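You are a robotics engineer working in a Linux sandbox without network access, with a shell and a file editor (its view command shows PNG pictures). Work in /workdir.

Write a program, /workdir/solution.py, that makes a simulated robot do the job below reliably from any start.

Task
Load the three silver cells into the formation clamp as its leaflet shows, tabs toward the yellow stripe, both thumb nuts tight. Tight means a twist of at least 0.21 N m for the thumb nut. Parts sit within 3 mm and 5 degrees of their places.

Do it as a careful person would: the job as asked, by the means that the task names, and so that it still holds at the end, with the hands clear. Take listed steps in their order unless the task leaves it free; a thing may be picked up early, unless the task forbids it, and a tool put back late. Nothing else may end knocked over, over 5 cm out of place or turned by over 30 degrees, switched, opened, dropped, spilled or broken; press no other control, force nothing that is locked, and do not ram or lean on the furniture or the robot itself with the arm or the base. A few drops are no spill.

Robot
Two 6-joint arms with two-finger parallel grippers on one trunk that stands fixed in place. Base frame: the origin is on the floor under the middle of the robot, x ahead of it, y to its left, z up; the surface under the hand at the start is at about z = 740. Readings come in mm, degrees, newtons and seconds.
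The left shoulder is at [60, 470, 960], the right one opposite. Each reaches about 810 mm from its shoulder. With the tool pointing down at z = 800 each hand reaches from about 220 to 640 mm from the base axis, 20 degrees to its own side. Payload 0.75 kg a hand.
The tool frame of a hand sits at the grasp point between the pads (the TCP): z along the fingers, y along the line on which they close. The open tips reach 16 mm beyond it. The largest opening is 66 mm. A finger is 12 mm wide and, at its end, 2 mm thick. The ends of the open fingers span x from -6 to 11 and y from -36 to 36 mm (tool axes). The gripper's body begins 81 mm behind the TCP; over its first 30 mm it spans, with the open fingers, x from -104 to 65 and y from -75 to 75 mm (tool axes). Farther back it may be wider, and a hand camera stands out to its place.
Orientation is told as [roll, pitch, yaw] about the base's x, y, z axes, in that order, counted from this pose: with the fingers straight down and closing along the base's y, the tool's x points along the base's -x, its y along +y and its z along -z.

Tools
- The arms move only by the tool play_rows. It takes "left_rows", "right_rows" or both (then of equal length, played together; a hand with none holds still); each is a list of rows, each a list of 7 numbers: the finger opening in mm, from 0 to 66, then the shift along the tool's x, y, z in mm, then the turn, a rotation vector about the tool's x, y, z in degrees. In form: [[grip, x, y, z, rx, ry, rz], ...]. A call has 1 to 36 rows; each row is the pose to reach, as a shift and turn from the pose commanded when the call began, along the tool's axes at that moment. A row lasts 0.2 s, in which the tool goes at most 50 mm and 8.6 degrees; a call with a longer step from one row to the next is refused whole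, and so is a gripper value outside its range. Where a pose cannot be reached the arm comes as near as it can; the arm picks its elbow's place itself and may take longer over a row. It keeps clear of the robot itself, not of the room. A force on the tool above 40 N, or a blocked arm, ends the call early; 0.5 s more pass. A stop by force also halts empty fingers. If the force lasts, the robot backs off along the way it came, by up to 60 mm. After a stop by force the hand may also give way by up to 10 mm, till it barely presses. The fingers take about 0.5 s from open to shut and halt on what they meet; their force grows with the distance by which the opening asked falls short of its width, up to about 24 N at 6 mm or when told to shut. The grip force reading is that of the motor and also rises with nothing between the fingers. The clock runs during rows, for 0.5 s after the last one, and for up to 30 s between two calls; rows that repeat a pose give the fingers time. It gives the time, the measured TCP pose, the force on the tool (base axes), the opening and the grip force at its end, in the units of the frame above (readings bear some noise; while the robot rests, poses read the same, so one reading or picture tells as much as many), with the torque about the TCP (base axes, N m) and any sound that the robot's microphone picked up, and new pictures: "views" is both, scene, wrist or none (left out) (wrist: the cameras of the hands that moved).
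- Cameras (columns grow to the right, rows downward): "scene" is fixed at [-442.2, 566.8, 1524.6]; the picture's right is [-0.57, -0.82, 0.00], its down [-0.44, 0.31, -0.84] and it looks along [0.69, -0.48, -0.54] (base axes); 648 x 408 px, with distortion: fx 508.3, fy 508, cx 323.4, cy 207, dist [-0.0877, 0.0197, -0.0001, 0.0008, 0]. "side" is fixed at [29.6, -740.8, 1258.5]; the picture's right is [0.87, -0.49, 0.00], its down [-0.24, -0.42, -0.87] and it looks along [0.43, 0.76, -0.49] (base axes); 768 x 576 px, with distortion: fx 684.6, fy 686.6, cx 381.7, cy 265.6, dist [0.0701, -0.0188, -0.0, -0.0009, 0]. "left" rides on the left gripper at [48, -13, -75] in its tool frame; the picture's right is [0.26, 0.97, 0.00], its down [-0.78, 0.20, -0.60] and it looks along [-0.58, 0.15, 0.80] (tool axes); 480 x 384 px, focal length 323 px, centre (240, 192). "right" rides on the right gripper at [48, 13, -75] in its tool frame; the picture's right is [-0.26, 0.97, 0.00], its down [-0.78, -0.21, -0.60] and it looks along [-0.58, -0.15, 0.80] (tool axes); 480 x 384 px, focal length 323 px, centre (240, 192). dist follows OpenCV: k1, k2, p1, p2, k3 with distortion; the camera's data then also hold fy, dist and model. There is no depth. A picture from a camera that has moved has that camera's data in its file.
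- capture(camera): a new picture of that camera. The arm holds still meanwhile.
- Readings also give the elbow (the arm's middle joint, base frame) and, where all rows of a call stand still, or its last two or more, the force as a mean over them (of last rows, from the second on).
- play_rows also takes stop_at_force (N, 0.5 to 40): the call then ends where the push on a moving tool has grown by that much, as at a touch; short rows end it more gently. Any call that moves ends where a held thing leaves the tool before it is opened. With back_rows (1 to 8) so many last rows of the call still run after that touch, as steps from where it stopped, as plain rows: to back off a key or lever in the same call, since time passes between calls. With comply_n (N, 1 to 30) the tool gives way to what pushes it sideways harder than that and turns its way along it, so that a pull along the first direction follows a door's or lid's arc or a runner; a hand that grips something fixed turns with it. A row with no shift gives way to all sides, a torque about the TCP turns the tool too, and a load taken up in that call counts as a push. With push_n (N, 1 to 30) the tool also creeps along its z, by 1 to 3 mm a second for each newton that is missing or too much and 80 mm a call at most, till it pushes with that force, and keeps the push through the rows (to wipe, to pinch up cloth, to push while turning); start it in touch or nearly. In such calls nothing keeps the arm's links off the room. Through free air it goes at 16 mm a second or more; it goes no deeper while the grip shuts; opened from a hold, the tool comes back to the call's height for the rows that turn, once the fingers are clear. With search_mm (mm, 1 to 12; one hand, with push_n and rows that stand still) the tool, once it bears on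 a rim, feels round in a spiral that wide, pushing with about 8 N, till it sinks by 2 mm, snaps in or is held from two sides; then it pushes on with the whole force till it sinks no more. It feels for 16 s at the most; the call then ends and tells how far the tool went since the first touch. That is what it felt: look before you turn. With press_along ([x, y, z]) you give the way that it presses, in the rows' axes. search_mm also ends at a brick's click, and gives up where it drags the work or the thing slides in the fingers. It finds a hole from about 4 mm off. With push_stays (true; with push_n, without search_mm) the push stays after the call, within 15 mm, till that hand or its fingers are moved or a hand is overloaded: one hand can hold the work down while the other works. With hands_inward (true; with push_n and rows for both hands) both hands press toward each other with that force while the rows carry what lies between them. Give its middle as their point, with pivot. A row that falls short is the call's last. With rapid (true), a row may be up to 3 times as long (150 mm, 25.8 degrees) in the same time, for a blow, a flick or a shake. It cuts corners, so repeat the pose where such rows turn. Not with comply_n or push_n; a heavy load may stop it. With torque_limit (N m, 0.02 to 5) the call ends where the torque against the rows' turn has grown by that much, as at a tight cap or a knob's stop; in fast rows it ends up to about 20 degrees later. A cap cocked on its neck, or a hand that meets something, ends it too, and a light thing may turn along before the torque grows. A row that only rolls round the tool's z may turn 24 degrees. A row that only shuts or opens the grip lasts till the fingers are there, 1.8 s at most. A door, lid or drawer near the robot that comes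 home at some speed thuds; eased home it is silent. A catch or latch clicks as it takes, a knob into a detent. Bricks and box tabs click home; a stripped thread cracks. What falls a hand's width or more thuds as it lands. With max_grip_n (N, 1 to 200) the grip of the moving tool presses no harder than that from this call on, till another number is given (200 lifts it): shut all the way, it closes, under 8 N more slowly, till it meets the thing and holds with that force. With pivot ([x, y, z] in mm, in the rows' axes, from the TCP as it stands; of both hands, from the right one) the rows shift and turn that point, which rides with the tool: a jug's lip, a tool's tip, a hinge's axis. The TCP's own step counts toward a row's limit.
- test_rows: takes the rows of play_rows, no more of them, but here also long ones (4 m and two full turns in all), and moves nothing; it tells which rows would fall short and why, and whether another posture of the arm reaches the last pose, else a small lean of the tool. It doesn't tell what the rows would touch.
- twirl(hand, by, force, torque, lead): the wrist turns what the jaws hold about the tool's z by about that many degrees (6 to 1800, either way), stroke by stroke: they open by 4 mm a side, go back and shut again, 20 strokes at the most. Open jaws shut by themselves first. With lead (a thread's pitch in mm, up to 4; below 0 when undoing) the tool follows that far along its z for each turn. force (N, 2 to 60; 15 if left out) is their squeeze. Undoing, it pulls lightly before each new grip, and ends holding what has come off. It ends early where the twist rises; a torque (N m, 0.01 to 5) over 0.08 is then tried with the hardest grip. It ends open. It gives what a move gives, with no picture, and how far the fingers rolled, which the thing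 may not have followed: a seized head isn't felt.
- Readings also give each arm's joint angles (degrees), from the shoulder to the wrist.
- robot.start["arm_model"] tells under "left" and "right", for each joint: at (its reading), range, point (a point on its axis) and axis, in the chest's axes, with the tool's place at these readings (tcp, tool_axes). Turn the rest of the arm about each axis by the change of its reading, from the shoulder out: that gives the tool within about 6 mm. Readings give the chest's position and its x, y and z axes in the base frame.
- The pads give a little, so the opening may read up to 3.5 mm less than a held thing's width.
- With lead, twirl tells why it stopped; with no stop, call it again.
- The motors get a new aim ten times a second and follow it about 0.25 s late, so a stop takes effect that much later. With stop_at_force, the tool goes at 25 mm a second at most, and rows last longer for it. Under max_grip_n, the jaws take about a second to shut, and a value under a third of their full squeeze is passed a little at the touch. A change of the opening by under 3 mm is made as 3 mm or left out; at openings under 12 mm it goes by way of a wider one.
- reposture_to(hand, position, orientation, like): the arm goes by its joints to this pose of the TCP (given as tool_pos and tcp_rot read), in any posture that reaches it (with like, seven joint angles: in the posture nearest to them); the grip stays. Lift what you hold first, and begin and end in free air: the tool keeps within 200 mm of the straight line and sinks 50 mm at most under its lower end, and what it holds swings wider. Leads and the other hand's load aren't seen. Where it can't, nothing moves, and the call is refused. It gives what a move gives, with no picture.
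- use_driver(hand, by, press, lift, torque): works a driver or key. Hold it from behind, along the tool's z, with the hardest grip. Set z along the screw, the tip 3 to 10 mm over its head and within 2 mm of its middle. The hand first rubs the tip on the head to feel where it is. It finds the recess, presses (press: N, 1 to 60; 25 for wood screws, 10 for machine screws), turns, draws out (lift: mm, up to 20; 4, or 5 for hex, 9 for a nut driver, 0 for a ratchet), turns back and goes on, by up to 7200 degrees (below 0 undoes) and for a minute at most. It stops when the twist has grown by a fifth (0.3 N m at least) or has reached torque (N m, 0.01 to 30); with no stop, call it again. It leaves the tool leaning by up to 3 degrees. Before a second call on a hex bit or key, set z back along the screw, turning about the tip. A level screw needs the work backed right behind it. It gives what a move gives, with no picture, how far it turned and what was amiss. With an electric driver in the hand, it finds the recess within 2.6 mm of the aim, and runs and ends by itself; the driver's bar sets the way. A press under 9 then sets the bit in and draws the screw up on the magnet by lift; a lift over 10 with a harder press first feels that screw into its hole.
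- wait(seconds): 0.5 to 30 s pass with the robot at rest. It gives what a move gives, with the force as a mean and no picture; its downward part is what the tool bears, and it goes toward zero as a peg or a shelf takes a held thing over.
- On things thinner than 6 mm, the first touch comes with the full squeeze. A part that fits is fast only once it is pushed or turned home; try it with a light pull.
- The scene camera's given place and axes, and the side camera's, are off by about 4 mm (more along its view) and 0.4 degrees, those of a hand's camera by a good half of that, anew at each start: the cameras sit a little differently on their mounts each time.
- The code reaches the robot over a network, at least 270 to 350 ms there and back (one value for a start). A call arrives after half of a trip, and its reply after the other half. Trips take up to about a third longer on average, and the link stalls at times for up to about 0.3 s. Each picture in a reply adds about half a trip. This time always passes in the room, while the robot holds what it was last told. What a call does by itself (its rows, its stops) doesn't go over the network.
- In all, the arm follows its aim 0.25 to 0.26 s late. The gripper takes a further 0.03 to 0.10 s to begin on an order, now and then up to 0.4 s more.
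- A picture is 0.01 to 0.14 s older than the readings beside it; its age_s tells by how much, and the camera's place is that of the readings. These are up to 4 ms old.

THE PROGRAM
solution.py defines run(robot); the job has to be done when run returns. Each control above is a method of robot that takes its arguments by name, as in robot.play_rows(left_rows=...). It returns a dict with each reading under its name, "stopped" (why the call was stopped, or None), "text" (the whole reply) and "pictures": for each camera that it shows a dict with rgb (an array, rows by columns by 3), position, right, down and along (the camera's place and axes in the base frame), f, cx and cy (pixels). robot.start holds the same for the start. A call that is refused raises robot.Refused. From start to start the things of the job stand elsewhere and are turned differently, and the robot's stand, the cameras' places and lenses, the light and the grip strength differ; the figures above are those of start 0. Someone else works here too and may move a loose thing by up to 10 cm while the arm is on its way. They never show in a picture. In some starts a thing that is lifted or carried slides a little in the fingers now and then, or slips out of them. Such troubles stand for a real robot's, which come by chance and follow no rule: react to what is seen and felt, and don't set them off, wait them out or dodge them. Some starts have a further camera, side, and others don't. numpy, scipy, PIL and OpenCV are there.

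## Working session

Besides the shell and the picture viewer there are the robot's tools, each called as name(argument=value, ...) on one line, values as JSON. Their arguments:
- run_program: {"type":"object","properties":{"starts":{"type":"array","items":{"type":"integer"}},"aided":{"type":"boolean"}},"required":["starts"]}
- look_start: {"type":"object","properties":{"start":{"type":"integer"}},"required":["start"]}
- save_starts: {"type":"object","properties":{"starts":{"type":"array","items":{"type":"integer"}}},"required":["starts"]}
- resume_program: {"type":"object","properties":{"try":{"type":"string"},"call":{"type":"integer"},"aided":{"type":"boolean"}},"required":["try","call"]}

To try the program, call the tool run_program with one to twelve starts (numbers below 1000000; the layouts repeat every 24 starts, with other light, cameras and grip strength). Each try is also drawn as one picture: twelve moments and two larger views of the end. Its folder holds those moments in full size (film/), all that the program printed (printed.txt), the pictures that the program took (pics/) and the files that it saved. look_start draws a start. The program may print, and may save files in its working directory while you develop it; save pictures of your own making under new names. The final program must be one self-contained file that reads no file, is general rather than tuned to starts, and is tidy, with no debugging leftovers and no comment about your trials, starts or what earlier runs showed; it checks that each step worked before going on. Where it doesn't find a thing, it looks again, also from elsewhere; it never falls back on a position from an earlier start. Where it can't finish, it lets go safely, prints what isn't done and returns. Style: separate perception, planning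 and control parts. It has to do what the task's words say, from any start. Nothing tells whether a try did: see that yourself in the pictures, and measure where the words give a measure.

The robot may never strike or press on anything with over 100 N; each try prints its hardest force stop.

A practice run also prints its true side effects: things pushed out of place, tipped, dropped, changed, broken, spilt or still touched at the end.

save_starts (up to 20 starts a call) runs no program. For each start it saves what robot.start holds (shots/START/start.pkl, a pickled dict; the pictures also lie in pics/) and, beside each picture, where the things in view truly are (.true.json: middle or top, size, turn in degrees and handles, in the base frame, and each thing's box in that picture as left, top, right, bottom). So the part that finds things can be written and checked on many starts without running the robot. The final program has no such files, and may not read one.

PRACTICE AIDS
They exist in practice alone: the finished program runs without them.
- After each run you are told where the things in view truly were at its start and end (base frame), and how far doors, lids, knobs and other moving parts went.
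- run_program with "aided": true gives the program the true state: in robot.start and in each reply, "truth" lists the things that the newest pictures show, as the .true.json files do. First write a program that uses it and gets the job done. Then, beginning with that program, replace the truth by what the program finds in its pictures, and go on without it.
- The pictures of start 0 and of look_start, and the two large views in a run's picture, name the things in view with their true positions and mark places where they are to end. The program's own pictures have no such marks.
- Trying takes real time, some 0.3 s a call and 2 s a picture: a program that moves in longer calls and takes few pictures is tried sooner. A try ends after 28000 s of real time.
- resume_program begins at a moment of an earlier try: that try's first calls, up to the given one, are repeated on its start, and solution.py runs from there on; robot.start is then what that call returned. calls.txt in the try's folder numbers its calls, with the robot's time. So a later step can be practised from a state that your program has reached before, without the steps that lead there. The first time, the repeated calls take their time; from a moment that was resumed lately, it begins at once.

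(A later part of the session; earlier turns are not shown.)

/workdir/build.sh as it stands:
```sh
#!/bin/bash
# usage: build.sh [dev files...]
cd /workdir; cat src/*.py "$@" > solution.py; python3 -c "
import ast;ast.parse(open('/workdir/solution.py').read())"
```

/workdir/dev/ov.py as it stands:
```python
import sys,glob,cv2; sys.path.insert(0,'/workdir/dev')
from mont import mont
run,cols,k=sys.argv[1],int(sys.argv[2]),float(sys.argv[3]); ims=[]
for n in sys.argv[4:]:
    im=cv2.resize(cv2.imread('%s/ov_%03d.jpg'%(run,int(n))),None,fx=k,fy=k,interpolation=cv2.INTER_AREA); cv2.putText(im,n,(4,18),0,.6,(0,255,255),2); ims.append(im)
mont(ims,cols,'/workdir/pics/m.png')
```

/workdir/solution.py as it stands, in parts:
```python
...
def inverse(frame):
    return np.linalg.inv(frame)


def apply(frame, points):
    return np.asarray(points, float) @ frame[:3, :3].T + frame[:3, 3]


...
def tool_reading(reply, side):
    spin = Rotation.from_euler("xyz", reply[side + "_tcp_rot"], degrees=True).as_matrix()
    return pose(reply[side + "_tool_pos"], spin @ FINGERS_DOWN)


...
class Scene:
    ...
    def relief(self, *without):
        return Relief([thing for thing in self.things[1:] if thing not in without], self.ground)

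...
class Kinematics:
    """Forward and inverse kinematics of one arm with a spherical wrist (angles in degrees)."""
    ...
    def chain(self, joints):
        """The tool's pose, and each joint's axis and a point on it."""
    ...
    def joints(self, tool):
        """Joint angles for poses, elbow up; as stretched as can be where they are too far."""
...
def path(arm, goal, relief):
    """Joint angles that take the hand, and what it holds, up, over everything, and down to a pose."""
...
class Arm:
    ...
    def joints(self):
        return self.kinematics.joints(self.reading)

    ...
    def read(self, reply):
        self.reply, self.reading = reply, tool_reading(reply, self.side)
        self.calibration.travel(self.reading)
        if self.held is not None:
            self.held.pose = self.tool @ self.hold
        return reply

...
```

```bash
cd /workdir && grep -h "TEXT" runs/031_*/log.txt | sed 's/^[^ ]* [^ ]* TEXT //; s/[0-9.-]\+/N/g' | cut -c1-150 | sort | uniq -c | sort -rn | head -20
cat > dev/lg.sh <<'E'
#!/bin/bash
# lg.sh run from to [width]: log lines between two call numbers
awk -v a=$2 -v b=$3 '{split(substr($1,2),x,"/"); if (x[1]+0>=a && x[1]+0<=b) print}' /workdir/runs/$1/log.txt | grep -v -E "CKPT|TEXT" | sed -E 's/ t[0-9]+\]/]/; s/ \([0-9]+ calls\)//; s/, / /g' | cut -c1-${4:-200}
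E
chmod +x dev/lg.sh; grep -E "===|SETBACK" runs/031_start33/log.txt | sed -E 's/ t[0-9]+\]/]/' | cut -c1-170 | tail -32
```

```text
   2074 play_rows stops so far: N, the hardest at N N
     49 play_rows stopped in row N (right hand): the torque grew by the amount asked; the commanded pose is now the measured one
     22 play_rows stops so far: N, the hardest at N N | stopped in row N (right hand): the torque grew by the amount asked; the commanded pose is now the meas
      9 play_rows stops so far: N, the hardest at N N | stopped in row N (left hand): the torque grew by the amount asked; the commanded pose is now the measu
      8 play_rows right hand out of reach, approached as far as the arm can: row N (row N: the arm would meet the robot's body; short by N mm and N degrees) |
      7 play_rows right hand out of reach, approached as far as the arm can: row N (row N: the arm would meet the robot's body; short by N mm and N degrees)
      5 play_rows stopped in row N (left hand): the torque grew by the amount asked; the commanded pose is now the measured one
      4 play_rows stopped in row N (right hand): the held thing left the tool; the commanded pose is now the measured one
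      4 play_rows left hand out of reach, approached as far as the arm can: row N (row N: the arm would meet the robot's body; short by N mm and N degrees)
      3 play_rows the right tool went since the first touch: [N, N, N] | stopped in row N (right hand): it sank and bears again, or is held from two sides; th
      3 play_rows the right tool went since the first touch: [N, N, N]
      3 play_rows stopped in row N (left hand): the held thing left the tool; the commanded pose is now the measured one
      3 play_rows right hand out of reach, approached as far as the arm can: row N (row N: joint N at its end (N is at the shoulder); short by N mm and N degr
      1 play_rows the left tool went since the first touch: [N, N, N]
      1 play_rows stops so far: N, the hardest at N N | stopped in row N (right hand): the force on the tool passed its limit at N N (the readings are from af
      1 play_rows heard: thud, thud
      1 play_rows heard: thud
[162/51] plan === cell right grip(0, -12.0, 2) lean 8 skew 0 cost 1.9 final True (-120.7 -176.6 6.5 y-0.2 t0.2) -> (-1.4 -0.1 35.0 y0.1 t0.0) (0 calls)
[182/59] plan === carrier left grip(-37, 30, 4.5) lean 24 skew 0 cost 11.0 final False (100.3 215.4 0.1 y-0.1 t0.3) -> (-137.0 153.0 0.0 y-60.0 t0.0) (0 calls)
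[206/64] plan === carrier right grip(0, -12.0, 4.5) lean 12 skew 0 cost 1.9 final True (-136.0 151.8 -0.1 y-59.8 t0.1) -> (-1.2 0.4 39.0 y0.2 t0.0) (0 calls)
[242/76] plan === cell right grip(0, -12.0, 2) lean 12 skew 0 cost 3.1 final True (95.8 -175.4 7.0 y0.3 t0.6) -> (-0.7 0.5 47.0 y0.2 t0.0) (0 calls)
[264/84] !!! SETBACK the cell does not lie in its pocket
[268/85] plan === cell right grip(0, -12.0, 2) lean 20 skew 0 cost 3.4 final True (3.1 1.3 48.7 y1.5 t3.5) -> (-1.1 0.2 47.0 y0.0 t0.0) (0 calls)
[294/95] plan === plate right grip(0, -12.0, 4.5) lean 36 skew 16 cost 18.0 final True (112.1 0.0 0.2 y0.0 t0.5) -> (-1.0 -0.1 51.5 y0.1 t0.0) (4 calls)
[338/112] plan === spring right grip(0, 0, 14) lean 24 skew 0 cost 3.6 final True (-105.7 -254.1 -0.6 y23.6 t0.2) -> (-0.4 69.5 59.5 y105.0 t0.0) (0 calls)
[366/122] !!! SETBACK the spring is not down on the stack
[369/123] plan === spring right grip(0, 0, 14) lean 32 skew 0 cost 6.4 final True (-0.7 69.1 64.3 y90.1 t1.1) -> (-0.6 69.5 59.5 y90.0 t0.0) (0 calls)
[393/132] !!! SETBACK the spring is not down on the stack
[396/133] plan === spring right grip(0, 0, 14) lean 16 skew 0 cost 5.6 final True (-1.1 69.1 64.6 y150.0 t0.6) -> (-0.5 69.6 59.5 y150.0 t0.0) (0 calls)
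[415/138] !!! SETBACK the spring is not down on the stack
[418/139] plan === spring right grip(0, 0, 14) lean 24 skew 0 cost 6.6 final True (0.2 69.9 63.6 y149.9 t0.2) -> (-0.2 69.7 59.5 y104.9 t0.0) (0 calls)
[429/142] !!! SETBACK a move was refused: row 5 steps farther than a row can; nothing moved
[432/143] plan === spring right grip(0, 0, 14) lean 40 skew 0 cost 9.6 final True (-0.1 68.4 76.6 y-179.8 t6.5) -> (0.0 69.9 59.5 y89.8 t0.0) (0 calls)
[460/153] !!! SETBACK the spring is not down on the stack
[463/154] plan === spring right grip(0, 0, 14) lean 16 skew 0 cost 8.8 final True (0.0 69.8 64.5 y149.5 t0.9) -> (0.6 69.8 59.5 y149.6 t0.0) (0 calls)
[482/160] !!! SETBACK the spring is not down on the stack
[485/161] plan === spring right grip(0, 0, 14) lean 32 skew 0 cost 9.3 final True (1.4 69.8 63.6 y149.6 t0.6) -> (0.6 69.7 59.5 y89.6 t0.0) (0 calls)
[514/171] !!! SETBACK the spring is not down on the stack
[517/172] plan === spring right grip(0, 0, 14) lean 24 skew 0 cost 9.6 final True (0.1 69.0 65.1 y149.8 t0.6) -> (0.6 69.7 59.5 y104.8 t0.0) (0 calls)
[530/175] !!! SETBACK a move was refused: row 5 steps farther than a row can; nothing moved
[533/176] plan === spring right grip(0, 0, 14) lean 24 skew 0 cost 10.9 final True (1.7 69.8 74.9 y-29.7 t2.0) -> (0.7 69.9 59.5 y-60.3 t0.0) (0 calls)
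[538/178] !!! SETBACK the spring is not where it was
[608/210] plan === spring right grip(0, 0, 14) lean 56 skew 0 cost 21.5 final True (-222.3 -251.2 0.3 y74.3 t90.2) -> (0.6 70.0 59.5 y74.7 t0.0) (67 calls)
[662/230] !!! SETBACK the spring is not down on the stack
[665/231] plan === spring right grip(0, 0, 14) lean 32 skew 0 cost 12.4 final True (-0.4 70.5 63.6 y164.4 t0.8) -> (1.5 70.2 59.5 y89.2 t0.0) (0 calls)
[668/232] !!! SETBACK the spring is not where it was
[687/239] plan === spring left grip(0, 0, 14) lean 24 skew 0 cost 20.6 final False (4.9 218.2 -1.0 y-20.5 t0.0) -> (-165.0 55.0 0.0 y0.0 t0.0) (16 calls)
[689/240] !!! SETBACK the spring is not where it was
[692/241] !!! SETBACK the spring could not be put in place
```

```bash
cd /workdir && dev/lg.sh 031_start33 338 369 210; python3 dev/ov.py runs/031_start33 3 0.5 114 115 118 120 121 122
```

```text
[338/112] look r (1 -13 90) corr 0.1 0.0 0.1 bas 143/173 bar 39/48 pla 118/144 | bas(-0.4 -0.5 -0.3 y-0.0 t0.1)
[338/112] plan === spring right grip(0 0 14) lean 24 skew 0 cost 3.6 final True (-105.7 -254.1 -0.6 y23.6 t0.2) -> (-0.4 69.5 59.5 y105.0 t0.0)
[341/113] look r (-104 -254 56) corr -0.3 -0.1 -0.6 spr 66/66 | 
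[342/113] glide [1.3 -0.0 0.2] [0.2 -0.3 -0.0]
[343/114] look r (-104 -256 32) corr -0.1 0.1 -0.4 spr 66/66 | 
[344/114] align True [0.8 0.7 -0.7] [0.0 0.2 0.2]
[345/114] glide [-0.0 1.1 0.3] [-0.0 -0.1 0.1]
[346/114] sink [1.0 1.5 0.8] [0.0 -0.3 0.3] z=10.7 F=[2.0 1.2 3.6]
[348/114] set_grip (0 200) -> 16.9 f=22.0
[349/114] glide [0.7 1.3 2.3] [0.3 -0.1 0.1]
[350/115]   held 35/42 change [-0.8 0.1 -0.5] [0.2 -2.1 0.1] open 16.9
[350/115] look r (-104 -254 40) corr -0.1 -0.0 0.0 spr 35/42 | spr(-105.0 -251.9 30.9 y23.9 t2.1)
[352/116]   held 24/24 change [0.3 0.1 -0.9] [0.1 -0.4 0.1] open 16.9
[352/116] look r (-0 68 128) corr -0.1 0.0 -0.0 boa 17/17 bas 98/113 bar 27/36 spr 24/24 pla 72/77 | bas(-0.5 -0.6 -0.3 y0.0 t0.1) pla(-0.4 -0.4 51.6 y-0.2 t1.3)
[353/116] glide [0.1 0.4 -2.5] [0.1 0.1 0.3]
[354/117]   held 24/24 change [-0.2 -0.0 -0.1] [-0.1 -0.6 0.0] open 16.9
[354/117] look r (1 70 116) corr -0.2 -0.0 0.0 bas 91/108 bar 18/26 spr 24/24 pla 61/68 | bas(-0.5 -0.6 -0.3 y-0.0 t0.1) pla(-0.4 -0.4 51.6 y-0.3 t1.2)
[354/117] align True [-0.3 0.2 -0.6] [-0.1 0.7 0.3]
[355/117] feel [-1.3 -0.7 -0.7] [-0.3 0.8 -0.3] z=96.3 F=[-7.5 -7.8 1.4]
[356/118]   held 37/37 change [0.5 -0.1 0.1] [0.0 0.6 0.1] open 16.9
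[356/118] look r (0 70 104) corr 0.1 0.2 0.0 bas 63/79 bar 17/26 spr 37/37 pla 66/69 | bas(-0.5 -0.6 -0.3 y0.0 t0.1) spr(-1.2 69.2 96.4 y104.6 t0.2) pla(-0.4 -0.5 51.4 y-0.2 t0.9)
[356/118] align True [-0.7 -0.1 -0.0] [-0.1 0.2 -0.4]
[357/118] feel [-0.4 -0.4 1.1] [-0.6 -0.0 -0.1] z=83.1 F=[-4.2 -6.3 1.6]
[358/119]   held 24/24 change [0.2 0.1 -0.3] [0.1 0.1 0.1] open 16.9
[358/119] look r (0 69 91) corr -0.0 -0.0 -0.1 bas 54/66 bar 18/27 spr 24/24 pla 67/71 | bas(-0.5 -0.7 -0.3 y0.0 t0.1) pla(-0.4 -0.4 51.4 y-0.3 t0.8)
[359/119] feel [0.1 0.2 1.4] [-0.2 -0.2 -0.3] z=62.7 F=[3.5 3.0 2.1]
[360/120]   held 39/39 change [0.5 -0.2 0.5] [0.1 1.6 0.1] open 16.9
[360/120] look r (1 70 70) corr -0.0 0.1 -0.1 bas 43/56 bar 16/25 spr 39/39 pla 69/70 | bas(-0.5 -0.7 -0.3 y0.1 t0.1) spr(0.1 69.8 62.4 y104.7 t1.7) pla(-0.4 -0.5 51.5 y-0.3 t0.7)
[361/120] feel [0.4 0.7 4.2] [0.0 -1.5 -0.2] z=60.7 F=[-4.0 -4.0 5.1]
[362/121]   held 24/24 change [0.1 0.1 -0.1] [0.1 0.0 0.1] open 16.9
[362/121] look r (1 70 69) corr 0.0 -0.1 0.1 bas 42/55 bar 14/23 spr 24/24 pla 70/70 | bas(-0.5 -0.6 -0.3 y0.1 t0.1) pla(-0.5 -0.5 51.5 y-0.3 t0.6)
[364/121] set_grip (31.5,) -> 31.9 f=0.1
[365/121] glide [-1.4 -0.8 -4.1] [-0.5 0.3 0.4]
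[366/122] look r (-1 70 94) corr 0.3 0.2 0.3 bas 105/122 bar 29/38 spr 44/44 pla 93/93 | bas(-0.6 -0.5 -0.3 y-0.0 t0.1) pla(-0.7 -0.6 51.4 y-0.3 t0.5)
[366/122] !!! SETBACK the spring is not down on the stack
[367/122] set_grip (np.float64(31.5),) -> 31.9 f=0.0
[368/122] glide [-0.5 -0.2 0.2] [-0.1 0.1 0.1]
[369/123] look r (-1 70 141) corr -0.0 0.1 -0.1 boa 28/28 bas 141/161 bar 29/39 spr 44/44 pla 107/107 | bas(-0.6 -0.5 -0.3 y0.0 t0.1) pla(-0.6 -0.7 51.4 y-0.3 t0.5)
[369/123] discover 0.0s 
[369/123] recover !!! recovered
[369/123] plan === spring right grip(0 0 14) lean 32 skew 0 cost 6.4 final True (-0.7 69.1 64.3 y90.1 t1.1) -> (-0.6 69.5 59.5 y90.0 t0.0)
```

View /workdir/pics/m.png

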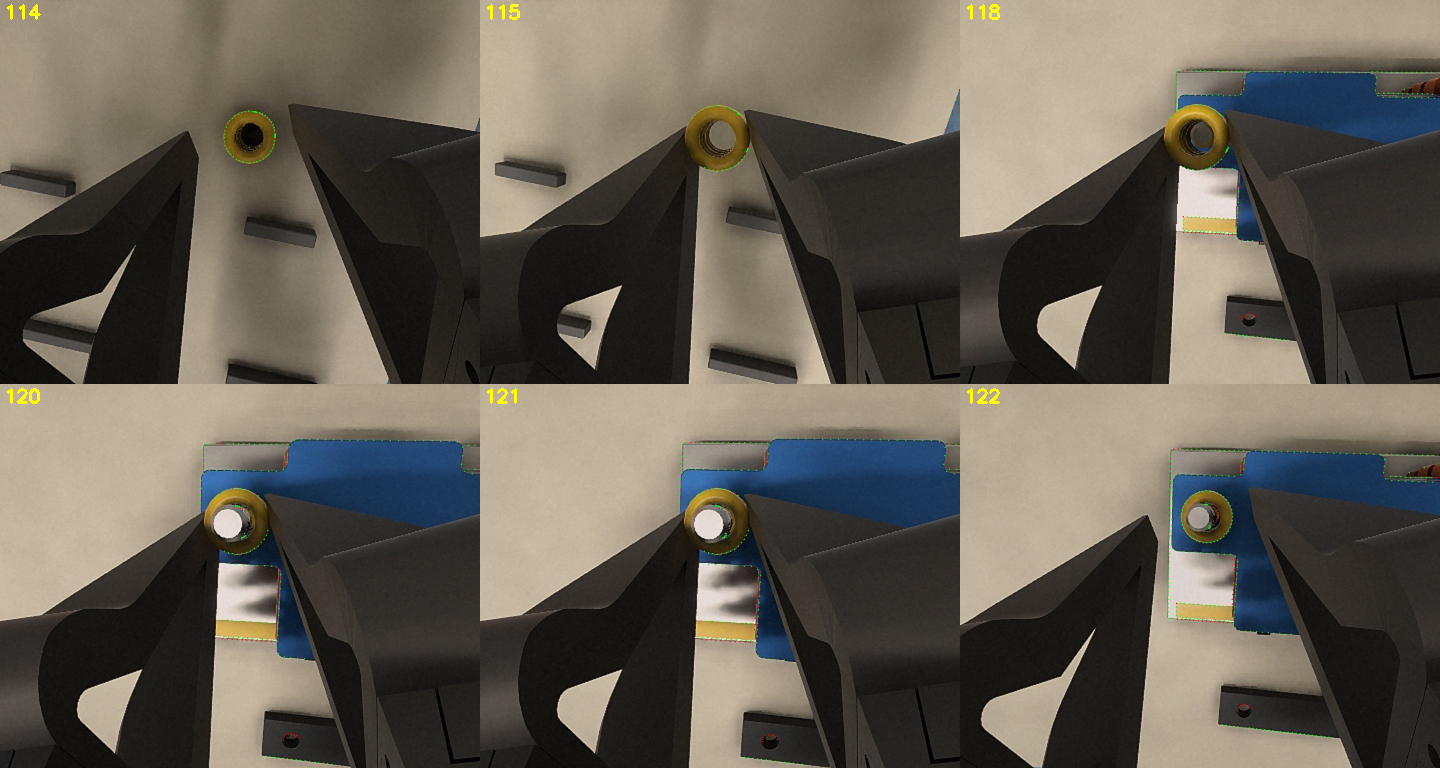

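```bash
cd /workdir && dev/lg.sh 031_start33 418 430 150; python3 - <<'E'
import pickle,numpy as np
L=pickle.load(open('/workdir/runs/031_start33/calls.pkl','rb'))
n,kw,r=L[429]; print(np.round(kw['right_rows'],1).tolist()[:8], L[427][2].get('right_joint angles'))
L=pickle.load(open('/workdir/runs/031_start32/calls.pkl','rb'))
for i,(n,kw,r) in enumerate(L):
    if 'refused' in r:
        print(i,np.round(kw['right_rows'],1).tolist()[:3], [x[2].get('right_joint angles') for x in L[i-3:i]]); break
import glob,re
for f in sorted(glob.glob('/workdir/runs/031_*/calls.pkl')):
    L=pickle.load(open(f,'rb'))
    for i,(n,kw,r) in enumerate(L):
        if 'out of reach' in r.get('text',''):
            s='right' if 'right_rows' in kw else 'left'
            t=[l for l in r['text'].split('\n') if 'out of reach' in l][0]
            print(f[-12:-10],i,s[0],len(kw[s+'_rows']),re.sub(r'.*can: ','',t)[:110].replace('the arm would meet the robot\'s','').replace('degrees','d'),np.round(r[s+'_tool_pos']).astype(int).tolist(),np.round(r[s+'_joint angles']).astype(int).tolist())
E
```

```text
[418/139] look r (2 74 148) corr -0.0 0.2 -0.1 boa 25/26 bas 141/183 bar 56/66 spr 66/66 pla 82/94 | bas(-0.4 -0.3 -0.5 y-0.1 t0.2) pla(-0.4 -0.4 51.5
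[418/139] discover 0.0s 
[418/139] recover !!! recovered
[418/139] plan === spring right grip(0 0 14) lean 24 skew 0 cost 6.6 final True (0.2 69.9 63.6 y149.9 t0.2) -> (-0.2 69.7 59.5 y104.9 t0.0)
[420/140] look r (3 72 118) corr -0.1 -0.0 -0.1 bas 126/161 bar 26/27 spr 66/66 pla 85/98 | bas(-0.3 -0.2 -0.5 y-0.1 t0.2) pla(-0.4 -0.3 51.5 y-0.2 t0
[421/140] glide [0.5 0.7 1.0] [0.3 0.0 -0.2]
[422/141] look r (2 72 97) corr -0.0 -0.1 -0.0 bas 120/151 bar 16/16 spr 62/66 pla 81/93 | bas(-0.3 -0.2 -0.5 y-0.1 t0.2) pla(-0.4 -0.3 51.5 y-0.2 t0.
[422/141] align True [0.4 0.7 1.0] [0.4 -0.1 -0.1]
[423/141] glide [0.4 -0.8 0.5] [0.1 -0.1 -0.1]
[424/141] sink [1.1 -0.9 0.3] [-0.0 -0.1 -0.2] z=73.2 F=[0.1 0.2 4.0]
[426/141] set_grip (0 200) -> 16.5 f=21.9
[427/141] glide [-0.2 0.5 -0.8] [-0.0 0.2 0.2]
[428/142]   held 34/34 change [-0.2 0.1 1.5] [0.2 -1.3 0.0] open 16.5
[428/142] look r (1 72 99) corr -0.1 -0.0 0.0 bas 72/97 spr 34/34 pla 41/42 | bas(-0.3 -0.2 -0.4 y-0.2 t0.2) spr(-0.0 70.3 89.4 y150.2 t1.8) pla(-0.3 
[429/142] !!! SETBACK a move was refused: row 5 steps farther than a row can; nothing moved
[430/142] set_grip (np.float64(31.5),) -> 31.5 f=0.1
[[0.0, 5.1, -0.4, -11.9, 0.0, -0.1, -0.0], [0.0, 13.4, -3.5, -25.3, -0.8, 0.1, 1.8], [0.0, 13.2, -4.7, -22.3, -2.8, 0.1, 6.6], [0.0, 15.8, -5.2, -22.0, -5.2, 0.5, 10.9], [0.0, 17.5, -5.6, -22.1, -7.2, -3.2, -46.3], [0.0, 17.8, -5.7, -22.2, -3.0, 10.3, 148.6], [0.0, 18.0, -5.9, -22.3, -8.8, 1.2, 19.5], [0.0, 17.4, -6.6, -21.7, -11.0, 1.3, 24.9]] [39.2, 46.8, 0.0, 58.5, 7.0, 53.6, 156.0]
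1425 [[44.0, 141.5, -87.9, 12.3, 0.6, -0.7, -0.7], [44.0, 141.5, -87.9, 12.3, 0.6, -0.7, -0.7]] [[13.5, 58.7, 0.0, 48.0, 1.7, 72.3, -147.6], [13.5, 44.1, 0.0, 79.2, 1.7, 70.1, -147.3], [13.5, 31.8, 0.0, 102.7, 3.2, 39.4, -151.1]]
24 226 r 7 row 5 (row 5: joint 2 at its end (1 is at the shoulder); short by 3.0 mm and 1.0 d) [600, -112, 804] [26, 69, 0, 28, 27, 72, 111]
27 139 l 6 row 3 (row 3:  body; short by 5.0 mm and 0.0 d) [326, 210, 775] [54, 22, 0, 128, -52, 23, -77]
27 424 r 7 row 4 (row 4:  body; short by 6.0 mm and 1.0 d) [286, -5, 790] [75, 58, 0, 55, -30, 86, -7]
27 431 r 7 row 1 (row 1:  body; short by 18.0 mm and 2.0 d) [285, -19, 807] [71, 30, 0, 109, -65, 21, -150]
27 442 r 6 row 2 (row 2:  body; short by 9.0 mm and 1.0 d) [278, 22, 800] [76, 49, 0, 69, -31, 67, -6]
27 443 r 6 row 1 (row 1:  body; short by 11.0 mm and 1.0 d) [278, 22, 800] [76, 49, 0, 69, -31, 67, -6]
27 444 r 6 row 1 (row 1:  body; short by 12.0 mm and 1.0 d) [278, 22, 800] [76, 49, 0, 69, -31, 67, -6]
27 445 r 6 row 1 (row 1:  body; short by 11.0 mm and 1.0 d) [278, 22, 800] [76, 49, 0, 69, -31, 67, -6]
27 446 r 6 row 1 (row 1:  body; short by 12.0 mm and 1.0 d) [278, 22, 800] [76, 49, 0, 69, -31, 67, -6]
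27 447 r 11 row 1 (row 1:  body; short by 11.0 mm and 1.0 d) [278, 22, 800] [76, 49, 0, 69, -31, 66, -5]
27 451 r 6 row 4 (row 4:  body; short by 4.0 mm and 1.0 d) [276, 3, 803] [76, 51, 0, 64, -29, 77, -8]
27 457 r 6 row 1 (row 1:  body; short by 4.0 mm and 1.0 d) [280, -15, 793] [75, 60, 0, 50, -28, 94, -9]
29 428 r 34 row 23 (row 23:  body; short by 5.0 mm and 2.0 d) [267, -286, 798] [60, 16, 0, 133, -37, 48, -55]
29 429 r 13 row 1 (row 1:  body; short by 8.0 mm and 3.0 d) [268, -286, 798] [60, 16, 0, 133, -37, 48, -55]
29 430 r 13 row 1 (row 1:  body; short by 8.0 mm and 3.0 d) [268, -286, 798] [60, 16, 0, 133, -37, 48, -55]
29 431 r 13 row 1 (row 1:  body; short by 8.0 mm and 3.0 d) [268, -285, 799] [60, 16, 0, 133, -37, 48, -55]
32 38 l 4 row 1 (row 1:  body; short by 5.0 mm and 0.0 d) [322, 212, 768] [53, 23, 0, 128, -45, 23, -87]
32 220 r 7 row 5 (row 5:  body; short by 3.0 mm and 0.0 d) [316, 101, 783] [72, 55, 0, 60, -25, 47, -123]
32 302 r 7 row 3 (row 3: joint 2 at its end (1 is at the shoulder); short by 4.0 mm and 1.0 d) [591, -111, 771] [26, 71, 0, 31, 31, 69, 108]
32 416 l 4 row 1 (row 1:  body; short by 4.0 mm and 1.0 d) [275, -32, 770] [69, 43, 0, 84, -10, 37, -152]
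34 211 l 6 row 2 (row 2:  body; short by 4.0 mm and 0.0 d) [265, 239, 778] [58, 15, 0, 137, -40, 24, -82]
35 488 r 6 row 1 (row 1: joint 2 at its end (1 is at the shoulder); short by 3.0 mm and 0.0 d) [597, -110, 777] [25, 70, 0, 31, 33, 68, 103]
```

```bash
cd /workdir && ./build.sh && cat > dev/body.py <<'E'
import pickle,numpy as np,glob,re,sys
sys.path.insert(0,'/workdir')
import solution as S
rows=[]
for f in sorted(glob.glob('/workdir/runs/031_*/calls.pkl')):
    L=pickle.load(open(f,'rb')); K={s:S.Kinematics(L[0][2],s) for s in('left','right')}
    for i,(n,kw,r) in enumerate(L):
        if n!='play_rows' or 'text' not in r: continue
        s='right' if 'right_rows' in kw else 'left'
        T=S.tool_reading(r,s); j=K[s].joints(T); _,ax,pts=K[s].chain(j)
        P=S.apply(T,S.BODY_SKIN); p=P[P[:,0].argmin()]; q=S.apply(S.inverse(T),p)
        rows.append((('body' in r['text']),f[-12:-10],i,s[0],p,q,pts[4],pts[2],j))
print('hits'); seen=set()
for h,st,i,s,p,q,w,e,j in rows:
    k=tuple(np.round(j/3))
    if h and k not in seen: seen.add(k); print(st,i,s,'hand',p.round().astype(int),'tool',q.round().astype(int),'wrist',w.round().astype(int),'elbow',e.round().astype(int),j.round().astype(int))
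print('ok, nearest'); seen=set()
for h,st,i,s,p,q,w,e,j in sorted(rows,key=lambda r:min(r[4][0],r[6][0]-30))[:260]:
    k=tuple(np.round(j/12))
    if not h and k not in seen and len(seen)<22: seen.add(k); print(st,i,s,'hand',p.round().astype(int),'tool',q.round().astype(int),'wrist',w.round().astype(int),j.round().astype(int))
E
python3 dev/body.py
```

```text
hits
27 139 l hand [174 229 861] tool [-104  -18 -140] wrist [246 214 958] elbow [ 157  336 1217] [ 54  21 128 -52  23 -77]
27 424 r hand [156  54 975] tool [  30   35 -230] wrist [203  73 954] elbow [ 133 -194 1070] [ 75  58  55 -30  86  -7]
27 431 r hand [142 -79 982] tool [  30  -33 -230] wrist [191 -94 966] elbow [ 126 -281 1191] [  71   30  109  -65   21 -150]
27 441 r hand [141  72 984] tool [ -27   35 -230] wrist [187  46 977] elbow [ 123 -213 1114] [ 76  49  69 -31  67  -6]
27 451 r hand [146  84 980] tool [ -27   35 -230] wrist [191  55 976] elbow [ 125 -208 1104] [ 76  51  65 -29  77  -8]
27 457 r hand [161  68 978] tool [  30   35 -230] wrist [208  82 953] elbow [ 135 -190 1057] [ 75  60  50 -28  94  -9]
29 428 r hand [ 137 -204  879] tool [-100   24 -140] wrist [ 207 -215  975] elbow [ 130 -348 1232] [ 60  16 133 -37  48 -55]
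32 38 l hand [175 198 862] tool [-104   16 -140] wrist [252 214 954] elbow [ 162  334 1214] [ 53  23 127 -45  23 -87]
32 220 r hand [169  41 859] tool [-104  -18 -140] wrist [235  54 960] elbow [ 149 -205 1084] [  72   55   60  -25   47 -123]
32 416 l hand [165  56 872] tool [-100   24 -140] wrist [235  15 960] elbow [ 149  239 1140] [  69   43   84  -10   37 -152]
34 211 l hand [123 249 880] tool [-104  -18 -140] wrist [205 237 969] elbow [ 131  356 1234] [ 58  15 137 -40  24 -82]
ok, nearest
34 213 l hand [122 254 922] tool [-104  -18 -140] wrist [ 205  239 1009] [ 58   7 137 -30  31 -95]
34 210 l hand [123 250 881] tool [-104  -18 -140] wrist [205 238 969] [ 58  15 137 -40  24 -82]
34 205 l hand [123 252 909] tool [-104  -18 -140] wrist [206 240 996] [ 58   9 137 -32  29 -91]
30 765 r hand [ 132 -362 1096] tool [ 65  25 -97] wrist [ 200 -352 1199] [ 40 -33 132   0  81  11]
29 342 r hand [ 132 -316  925] tool [-104  -18 -140] wrist [ 188 -326 1032] [ 49 -10 152 -61  26 -85]
29 341 r hand [ 133 -314  877] tool [-104  -18 -140] wrist [ 189 -323  984] [ 49   2 153 -92  22 -51]
27 433 r hand [ 136  -81 1025] tool [  30  -33 -230] wrist [ 185  -95 1009] [  72   23  109  -49   25 -168]
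34 215 l hand [137 253 925] tool [-104  -18 -140] wrist [ 230  241 1001] [  53   10  134  -14   30 -112]
29 432 r hand [ 137 -204  879] tool [-100   24 -140] wrist [ 206 -214  975] [ 60  16 133 -37  47 -55]
34 217 l hand [138 253 896] tool [-104  -18 -140] wrist [231 242 974] [  53   15  135  -20   25 -106]
29 433 r hand [ 139 -201  924] tool [-100   24 -140] wrist [ 207 -212 1021] [ 60   8 131 -33  56 -60]
30 770 l hand [ 140  -23 1044] tool [ 65  25 -72] wrist [ 211  -12 1171] [ 73  31  62   1  86 101]
27 448 r hand [140  71 983] tool [ -27   35 -230] wrist [186  45 976] [ 76  48  69 -31  67  -5]
34 225 l hand [141 253 911] tool [-104  -18 -140] wrist [234 243 988] [  53   12  135  -16   27 -109]
27 428 r hand [142 -78 982] tool [  30  -33 -230] wrist [191 -93 966] [  71   30  109  -65   21 -150]
27 429 r hand [142 -79 982] tool [  30  -33 -230] wrist [191 -94 966] [  71   30  109  -65   21 -151]
27 449 r hand [ 142   71 1009] tool [ -27   35 -230] wrist [ 189   45 1003] [ 76  46  68 -30  71  -8]
27 438 r hand [146  76 983] tool [ -27   35 -230] wrist [191  50 976] [ 76  50  67 -29  69  -8]
27 452 r hand [146  84 980] tool [ -27   35 -230] wrist [191  55 976] [ 76  51  64 -29  77  -8]
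27 453 r hand [ 146   33 1028] tool [  30   35 -230] wrist [ 191   58 1007] [ 76  48  63 -29  82 -10]
30 709 l hand [ 149  198 1099] tool [ 65  25 -97] wrist [ 218  213 1201] [ 59 -10 112   1  76  88]
30 694 r hand [ 153 -189 1065] tool [ 65  25 -97] wrist [ 221 -180 1168] [ 61  -2 111   0  72  32]
```

```bash
cd /workdir && ls runs/031_start29/film | head -20; python3 -c "
import cv2,glob,numpy as np
a=cv2.imread('start0/pics/000_scene.png'); b=cv2.imread('start0/pics/000_side.png')
b=cv2.resize(b,(544,408)); cv2.imwrite('pics/m.png',np.hstack([a,b]))"
```

```text
00_0s.png
01_40s.png
02_65s.png
03_129s.png
04_185s.png
05_234s.png
06_339s.png
07_418s.png
08_585s.png
09_806s.png
10_901s.png
11_1008s.png
```

View /workdir/pics/m.png

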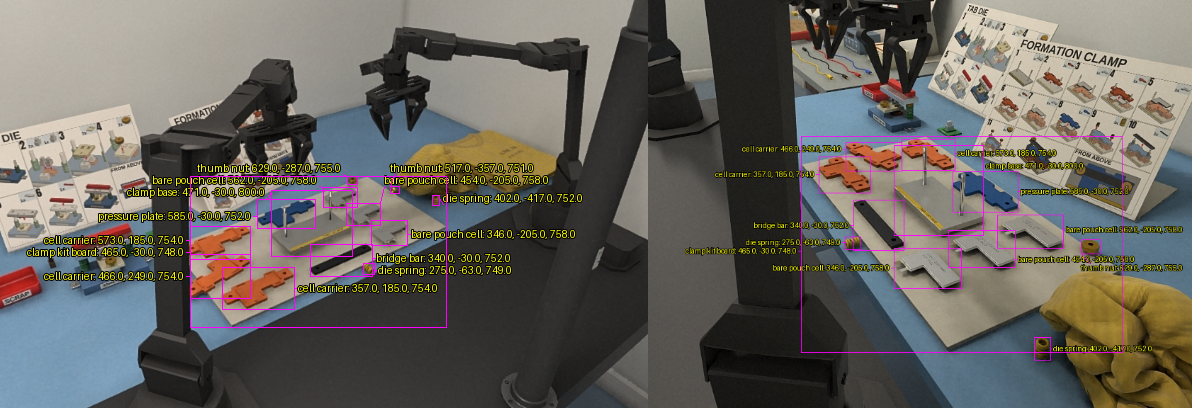

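```bash
cd /workdir && for s in 24 32 30 34; do echo "-- $s"; grep -E "===|SETBACK|discover.*nut|find_clamp" runs/031_start$s/log.txt | sed -E 's/ t[0-9]+\]/]/; s/ \([0-9]+ calls\)//; s/grip\(0, 0, 9.5\)//; s/(carrier|cell|plate|bar|spring)\([^)]*\) [0-9]+\/[0-9]+ ?//g' | grep -E "nut" | cut -c1-150 | head -11; done
```

```text
-- 24
[26/11] discover 12.2s nut(144.3 -257.5 -0.1 y-5.9 t0.1) 266/279 nut(34.8 -324.2 -7.8 y-57.8 t37.3) 333/430
[342/122] discover 0.3s nut(32.0 -322.4 -2.7 y-20.8 t46.7) 113/166
[530/181] plan === nut right  lean 12 skew 0 cost 10.8 final False (144.5 -257.7 -0.3 y54.7 t0.1) -> (-130.0 20.0 0.0 y90.0 t0.0)
[551/186] plan === nut left  lean 16 skew 0 cost 5.1 final True (-129.2 20.6 -0.6 y147.9 t0.4) -> (0.2 70.0 99.0 y-105.0 t0.0)
[830/251] discover 0.9s nut(31.6 -326.8 -6.2 y22.9 t28.0) 141/279
[830/251] plan === nut right  lean 16 skew 0 cost 2.8 final True (31.6 -326.8 -6.2 y-7.1 t28.0) -> (1.0 -69.5 99.0 y-149.5 t0.0)
[833/252] !!! SETBACK the nut is not where it was
[903/284] discover 0.8s nut(32.3 -328.8 -6.5 y-4.7 t14.9) 134/279
[903/284] plan === nut right  lean 8 skew 0 cost 0.6 final True (32.3 -328.8 -6.5 y25.3 t14.9) -> (0.7 -69.3 99.0 y-149.7 t0.0)
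[906/285] !!! SETBACK the nut is not where it was
[975/317] discover 0.8s nut(32.1 -331.4 -5.0 y8.0 t0.0) 118/279
-- 32
[26/11] discover 12.4s nut(97.0 -308.9 -0.2 y-57.8 t0.3) 340/372 
[841/276] plan === nut right  lean 0 skew 0 cost 10.0 final False (97.1 -307.8 -0.4 y136.4 t0.2) -> (-130.0 20.0 0.0 y0.0 t0.0)
[936/316] plan === nut left  lean 16 skew 0 cost 5.1 final True (-130.6 19.3 -0.8 y-134.5 t0.8) -> (0.5 70.5 99.0 y-104.9 t0.0)
[1252/390] discover 1.1s nut(86.8 -404.6 7.6 y9.6 t58.1) 86/384
[1252/390] plan === nut right  lean 32 skew 0 cost 9.3 final True (86.8 -404.6 7.6 y129.6 t58.1) -> (0.6 -68.5 99.0 y120.4 t0.0)
[1254/391] !!! SETBACK the nut is not where it was
[1331/427] discover 0.7s nut(94.4 -392.3 20.5 y-92.3 t133.0) 57/137
[1406/462] discover 0.8s nut(92.2 -389.3 20.8 y-104.8 t130.0) 54/141
[1411/464] discover 0.2s nut(151.0 -298.6 1.2 y-3.0 t5.9) 67/93
[1411/464] plan === nut right  lean 12 skew 0 cost 2.3 final True (151.0 -298.6 1.2 y72.0 t5.9) -> (1.1 -69.1 99.0 y-149.5 t0.0)
[1424/466] !!! SETBACK the fingers did not get down beside the nut
-- 30
[28/12] discover 14.6s nut(-129.8 -307.3 -0.8 y-61.2 t0.2) 348/371 nut(13.0 -315.0 -0.6 y-74.4 t0.2) 387/421
[452/152] plan === nut right  lean 12 skew 0 cost 3.1 final True (-130.0 -306.8 -0.6 y45.2 t0.9) -> (0.7 69.1 99.0 y-15.2 t0.0)
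[634/183] plan === nut right  lean 4 skew 0 cost 0.1 final True (12.9 -315.2 -0.1 y-134.5 t0.5) -> (-2.5 -71.3 99.0 y89.1 t0.0)
[658/191] !!! SETBACK a nut is not on its post
[662/192] plan === nut right  lean 4 skew 0 cost 0.2 final True (-0.6 -71.0 98.8 y90.0 t0.0) -> (-0.1 -70.3 99.0 y89.9 t0.0)
[664/193] !!! SETBACK the nut is not where it was
[865/283] !!! SETBACK no nut was found within reach
-- 34
[26/11] discover 13.8s nut(48.9 -291.3 -0.3 y-72.4 t0.2) 339/372 nut(-65.4 -321.8 -2.3 y1.6 t46.3) 254/331
[488/165] plan === nut right  lean 0 skew 0 cost 8.9 final False (49.2 -291.9 -0.2 y-41.5 t0.4) -> (-130.0 20.0 0.0 y0.0 t0.0)
[507/170] plan === nut left  lean 12 skew 0 cost 3.9 final True (-129.4 17.9 -0.5 y-45.3 t0.4) -> (0.7 69.8 99.0 y-105.1 t0.0)
[678/197] plan === nut right  lean 24 skew 0 cost 5.6 final True (-65.9 -322.0 -2.2 y-24.5 t44.0) -> (0.5 -70.1 99.0 y-149.9 t0.0)
[872/283] !!! SETBACK no nut was found within reach
```

```bash
cd /workdir && dev/lg.sh 031_start30 640 660 150 | grep -v held | tail -16; dev/lg.sh 031_start34 679 694 140| grep -v held; python3 - <<'E'
import cv2,numpy as np
L=[('24',252),('32',391),('34',199),('34',200),('30',189),('30',191)]
ims=[]
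for s,n in L:
    im=cv2.imread('/workdir/runs/031_start%s/ov_%03d.jpg'%(s,n))[60:480,220:760]; im=cv2.resize(im,None,fx=.75,fy=.75,interpolation=cv2.INTER_AREA); cv2.putText(im,'%s/%d'%(s,n),(5,20),0,.7,(0,255,255),2); ims.append(im)
cv2.imwrite('/workdir/pics/m.png',np.vstack([np.hstack(ims[:3]),np.hstack(ims[3:])]))
E
```

```text
[642/185] glide [-0.6 -0.8 1.7] [-0.0 -0.1 -0.2]
[643/186] look r (12 -315 34) corr 0.0 -0.0 0.0 nut 55/70 | nut(12.1 -315.9 29.1 y-135.2 t0.3)
[646/187] look r (-7 -72 125) corr -1.1 -1.2 -0.3 boa 20/20 bas 73/76 car 45/50 pla 76/79 bar 78/98 nut 62/69 | bas(-0.6 -0.8 -0.8 y-0.3 t0.3) car(-0.
[647/187] glide [0.3 -0.1 -1.2] [-0.1 0.0 -0.1]
[648/188] look r (-0 -71 116) corr -0.2 -0.2 0.0 boa 20/20 bas 79/82 car 41/51 pla 65/68 bar 67/76 nut 62/70 | bas(-0.4 -1.0 -0.8 y-0.2 t0.3) car(-0.8
[648/188] align True [-0.4 -0.1 0.6] [-0.2 0.3 -0.1]
[649/188] feel [4.2 1.6 4.2] [0.5 -0.3 0.2] z=102.2 F=[6.2 4.7 7.6]
[650/189] look r (4 -70 109) corr -0.3 -0.2 0.0 boa 20/20 bas 83/89 car 38/51 pla 61/65 bar 52/59 nut 61/70 | bas(-0.2 -1.0 -0.8 y-0.3 t0.3) car(-0.9 
[652/190] look r (4 -71 109) corr 0.0 -0.1 -0.1 boa 21/21 bas 86/87 car 39/50 pla 62/66 bar 49/58 nut 62/70 | bas(-0.2 -1.0 -0.8 y-0.3 t0.3) car(-0.7 
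[653/190] screw (60 15)[0.25] -> 60 False tips [4.3 -4.5 6.6] tw=0.13 open 28.3
[654/190] glide [2.1 -2.4 -4.0] [-0.2 -0.2 -0.2]
[656/190] set_grip (44.0,) -> 44.2 f=0.0
[657/190] glide [0.3 -4.2 -12.8] [-1.1 0.5 0.1]
[658/191] look r (10 -82 127) corr -0.4 -0.8 0.6 boa 50/50 bas 121/155 pla 123/133 bar 114/115 nut 92/93 nut 22/93 | bas(-0.1 -0.5 -0.6 y-0.2 t0.3) pl
[658/191] !!! SETBACK a nut is not on its post
[660/191] set_grip (np.float64(44.0),) -> 44.2 f=0.0
[681/198] look r (-55 -335 38) corr -0.1 0.2 0.3 boa 88/91 bas 35/94 car 18/61 bar 78/119 spr 28/44 spr 6/38 nut 29/47 nut 57/93 pla 5/141 |
[682/198] glide [1.8 -2.8 -0.9] [-0.1 -0.2 -0.3]
[683/199] look r (-61 -332 16) corr -0.4 0.0 0.1 boa 87/89 bas 43/101 car 22/65 spr 22/34 spr 9/35 nut 49/93 pla 19/145 | bas(0.6 -0.1 -0.1 
[685/199] align True [-0.6 -0.0 -0.7] [0.1 -0.1 0.0]
[686/199] glide [0.9 -1.0 -0.5] [-0.2 -0.2 0.2]
[687/199] sink [-0.1 0.6 0.5] [0.2 0.0 -0.2] z=1.2 F=[2.1 -1.9 6.5]
[688/199] set_grip (0 200) -> 28.5 f=32.0
[689/199] !!! SETBACK something slipped out of the right hand
[690/199] set_grip (np.float64(44.0),) -> 43.7 f=0.1
[691/199] glide [-1.4 0.3 -1.5] [0.1 0.0 -0.0]
[692/200] look r (-62 -332 74) corr -0.2 -0.7 0.3 boa 97/125 bas 138/296 car 7/17 car 53/76 bar 61/127 spr 37/44 spr 6/31 nut 37/107 pla 7/1
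[692/200] discover 0.0s 
[692/200] recover !!! recovered
[694/201] look r (-137 -306 143) corr 0.1 0.4 0.2 boa 63/68 | 
```

View /workdir/pics/m.png

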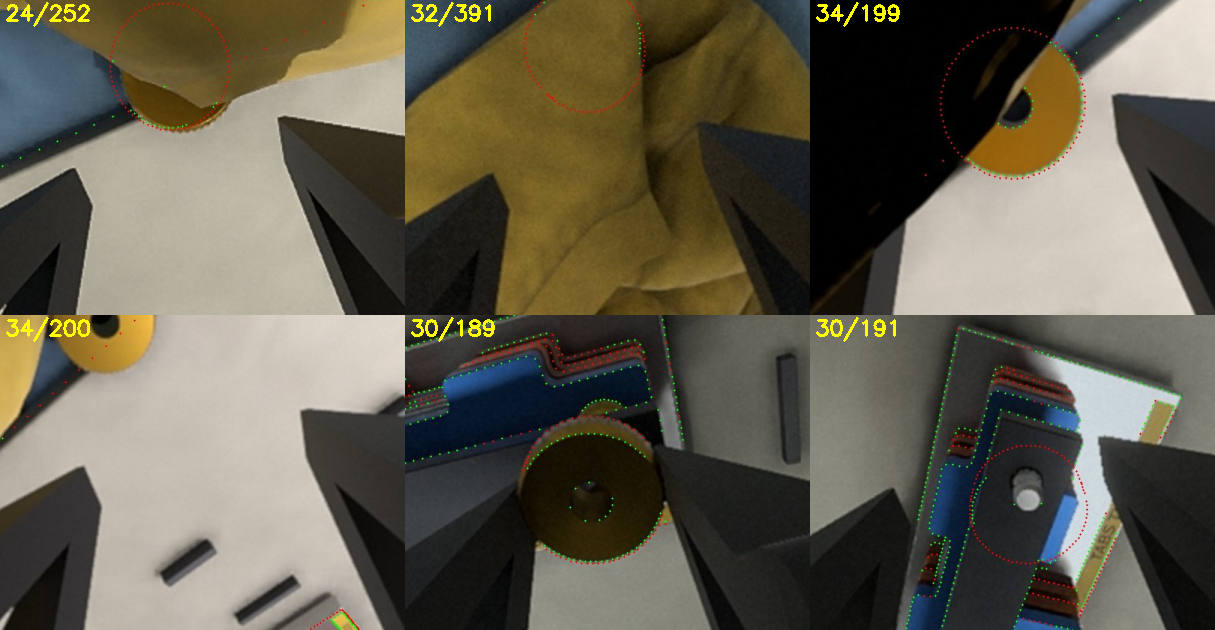

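```bash
cd /workdir && ls runs/031_start24/pics | head -4; cat dev/shadow.py | head -40; cat > dev/ck.py <<'E'
import sys,io,zlib,pickle,numpy as np,glob
sys.path.insert(0,'/workdir')
import solution as S
class Rob: Refused=RuntimeError
def load(path):
    class U(pickle.Unpickler):
        def persistent_load(s,p): return Rob() if p=='robot' else getattr(S,p)
    w=U(io.BytesIO(zlib.decompress(open(path,'rb').read()))).load(); w.scene.ground=w.scene.ground.astype(np.float32); return w
E
python3 - <<'E'
import sys; sys.path.insert(0,'/workdir/dev')
from ck import *
import cv2
ims=[]
for s in (24,34):
    w=load(sorted(glob.glob('/workdir/runs/031_start%d/ck_*'%s))[0]); h=w.scene.relief().heights[60:300,60:260]
    im=cv2.applyColorMap(np.clip((h+8)*2.3,0,255).astype(np.uint8),cv2.COLORMAP_JET)[::-1,::-1]; ims.append(cv2.resize(im,(320,384),interpolation=cv2.INTER_NEAREST))
top=[cv2.resize(cv2.imread('/workdir/runs/031_start24/ov_%03d.jpg'%n),(400,320)) for n in (2,4,5)]
bot=np.hstack(ims+[cv2.resize(cv2.imread('/workdir/runs/031_start24/ov_006.jpg'),(560,384))])
cv2.imwrite('/workdir/pics/m.png',np.vstack([np.hstack(top),bot]))
E
```

```text
000_left.json
000_left.png
000_right.json
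000_right.png
"""Feeds a run's logged replies to a restored worker (no decisions)."""
import sys,pickle,glob,io,zlib,numpy as np,cv2
sys.path.insert(0,'/workdir'); np.set_printoptions(suppress=True,linewidth=160,precision=2)
import solution as S
from solution import *
def fp(T): return '(%.1f %.1f %.1f y%.1f t%.1f)'%(*T[:3,3],yaw_of(T),tilt_of(T))
class Run:
    def __init__(s,run):
        s.dir='/workdir/runs/'+run; s.log=pickle.load(open(s.dir+'/calls.pkl','rb'))
        s.pics=[p for p in sorted(glob.glob(s.dir+'/pics/*.png')+glob.glob(s.dir+'/pics/*.jpg')) if not p.split('/')[-1].startswith('000')]
        s.n={}; k=0
        for i,(n,kw,res) in enumerate(s.log):
            if n=='capture': s.n[i]=k; k+=1
        s.pics=s.pics[-k:]
    def picture(s,i):
        side=s.log[i][1]['camera']; p=dict(s.log[i][2]['pictures'][side]); p['rgb']=cv2.imread(s.pics[s.n[i]])[:,:,::-1].copy(); return side,p
    def restore(s,n):
        class U(pickle.Unpickler):
            def persistent_load(u,p): return None if p=='robot' else getattr(S,p)
        w=U(io.BytesIO(zlib.decompress(open(s.dir+'/ck_%04d.bin'%n,'rb').read()))).load(); w.scene.ground=w.scene.ground.astype(np.float32); return w
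    def feed(s,w,a,b,after=None):
        for i in range(a+1,b+1):
            n,kw,res=s.log[i]
            if n=='capture':
                side,p=s.picture(i); arm=[x for x in w.arms if x.side==side][0]; v=w.scene.observe(arm,p)
                if after: after(i,arm,v)
            else:
                for arm in w.arms:
                    if arm.side+'_rows' in kw: arm.read(res)
```

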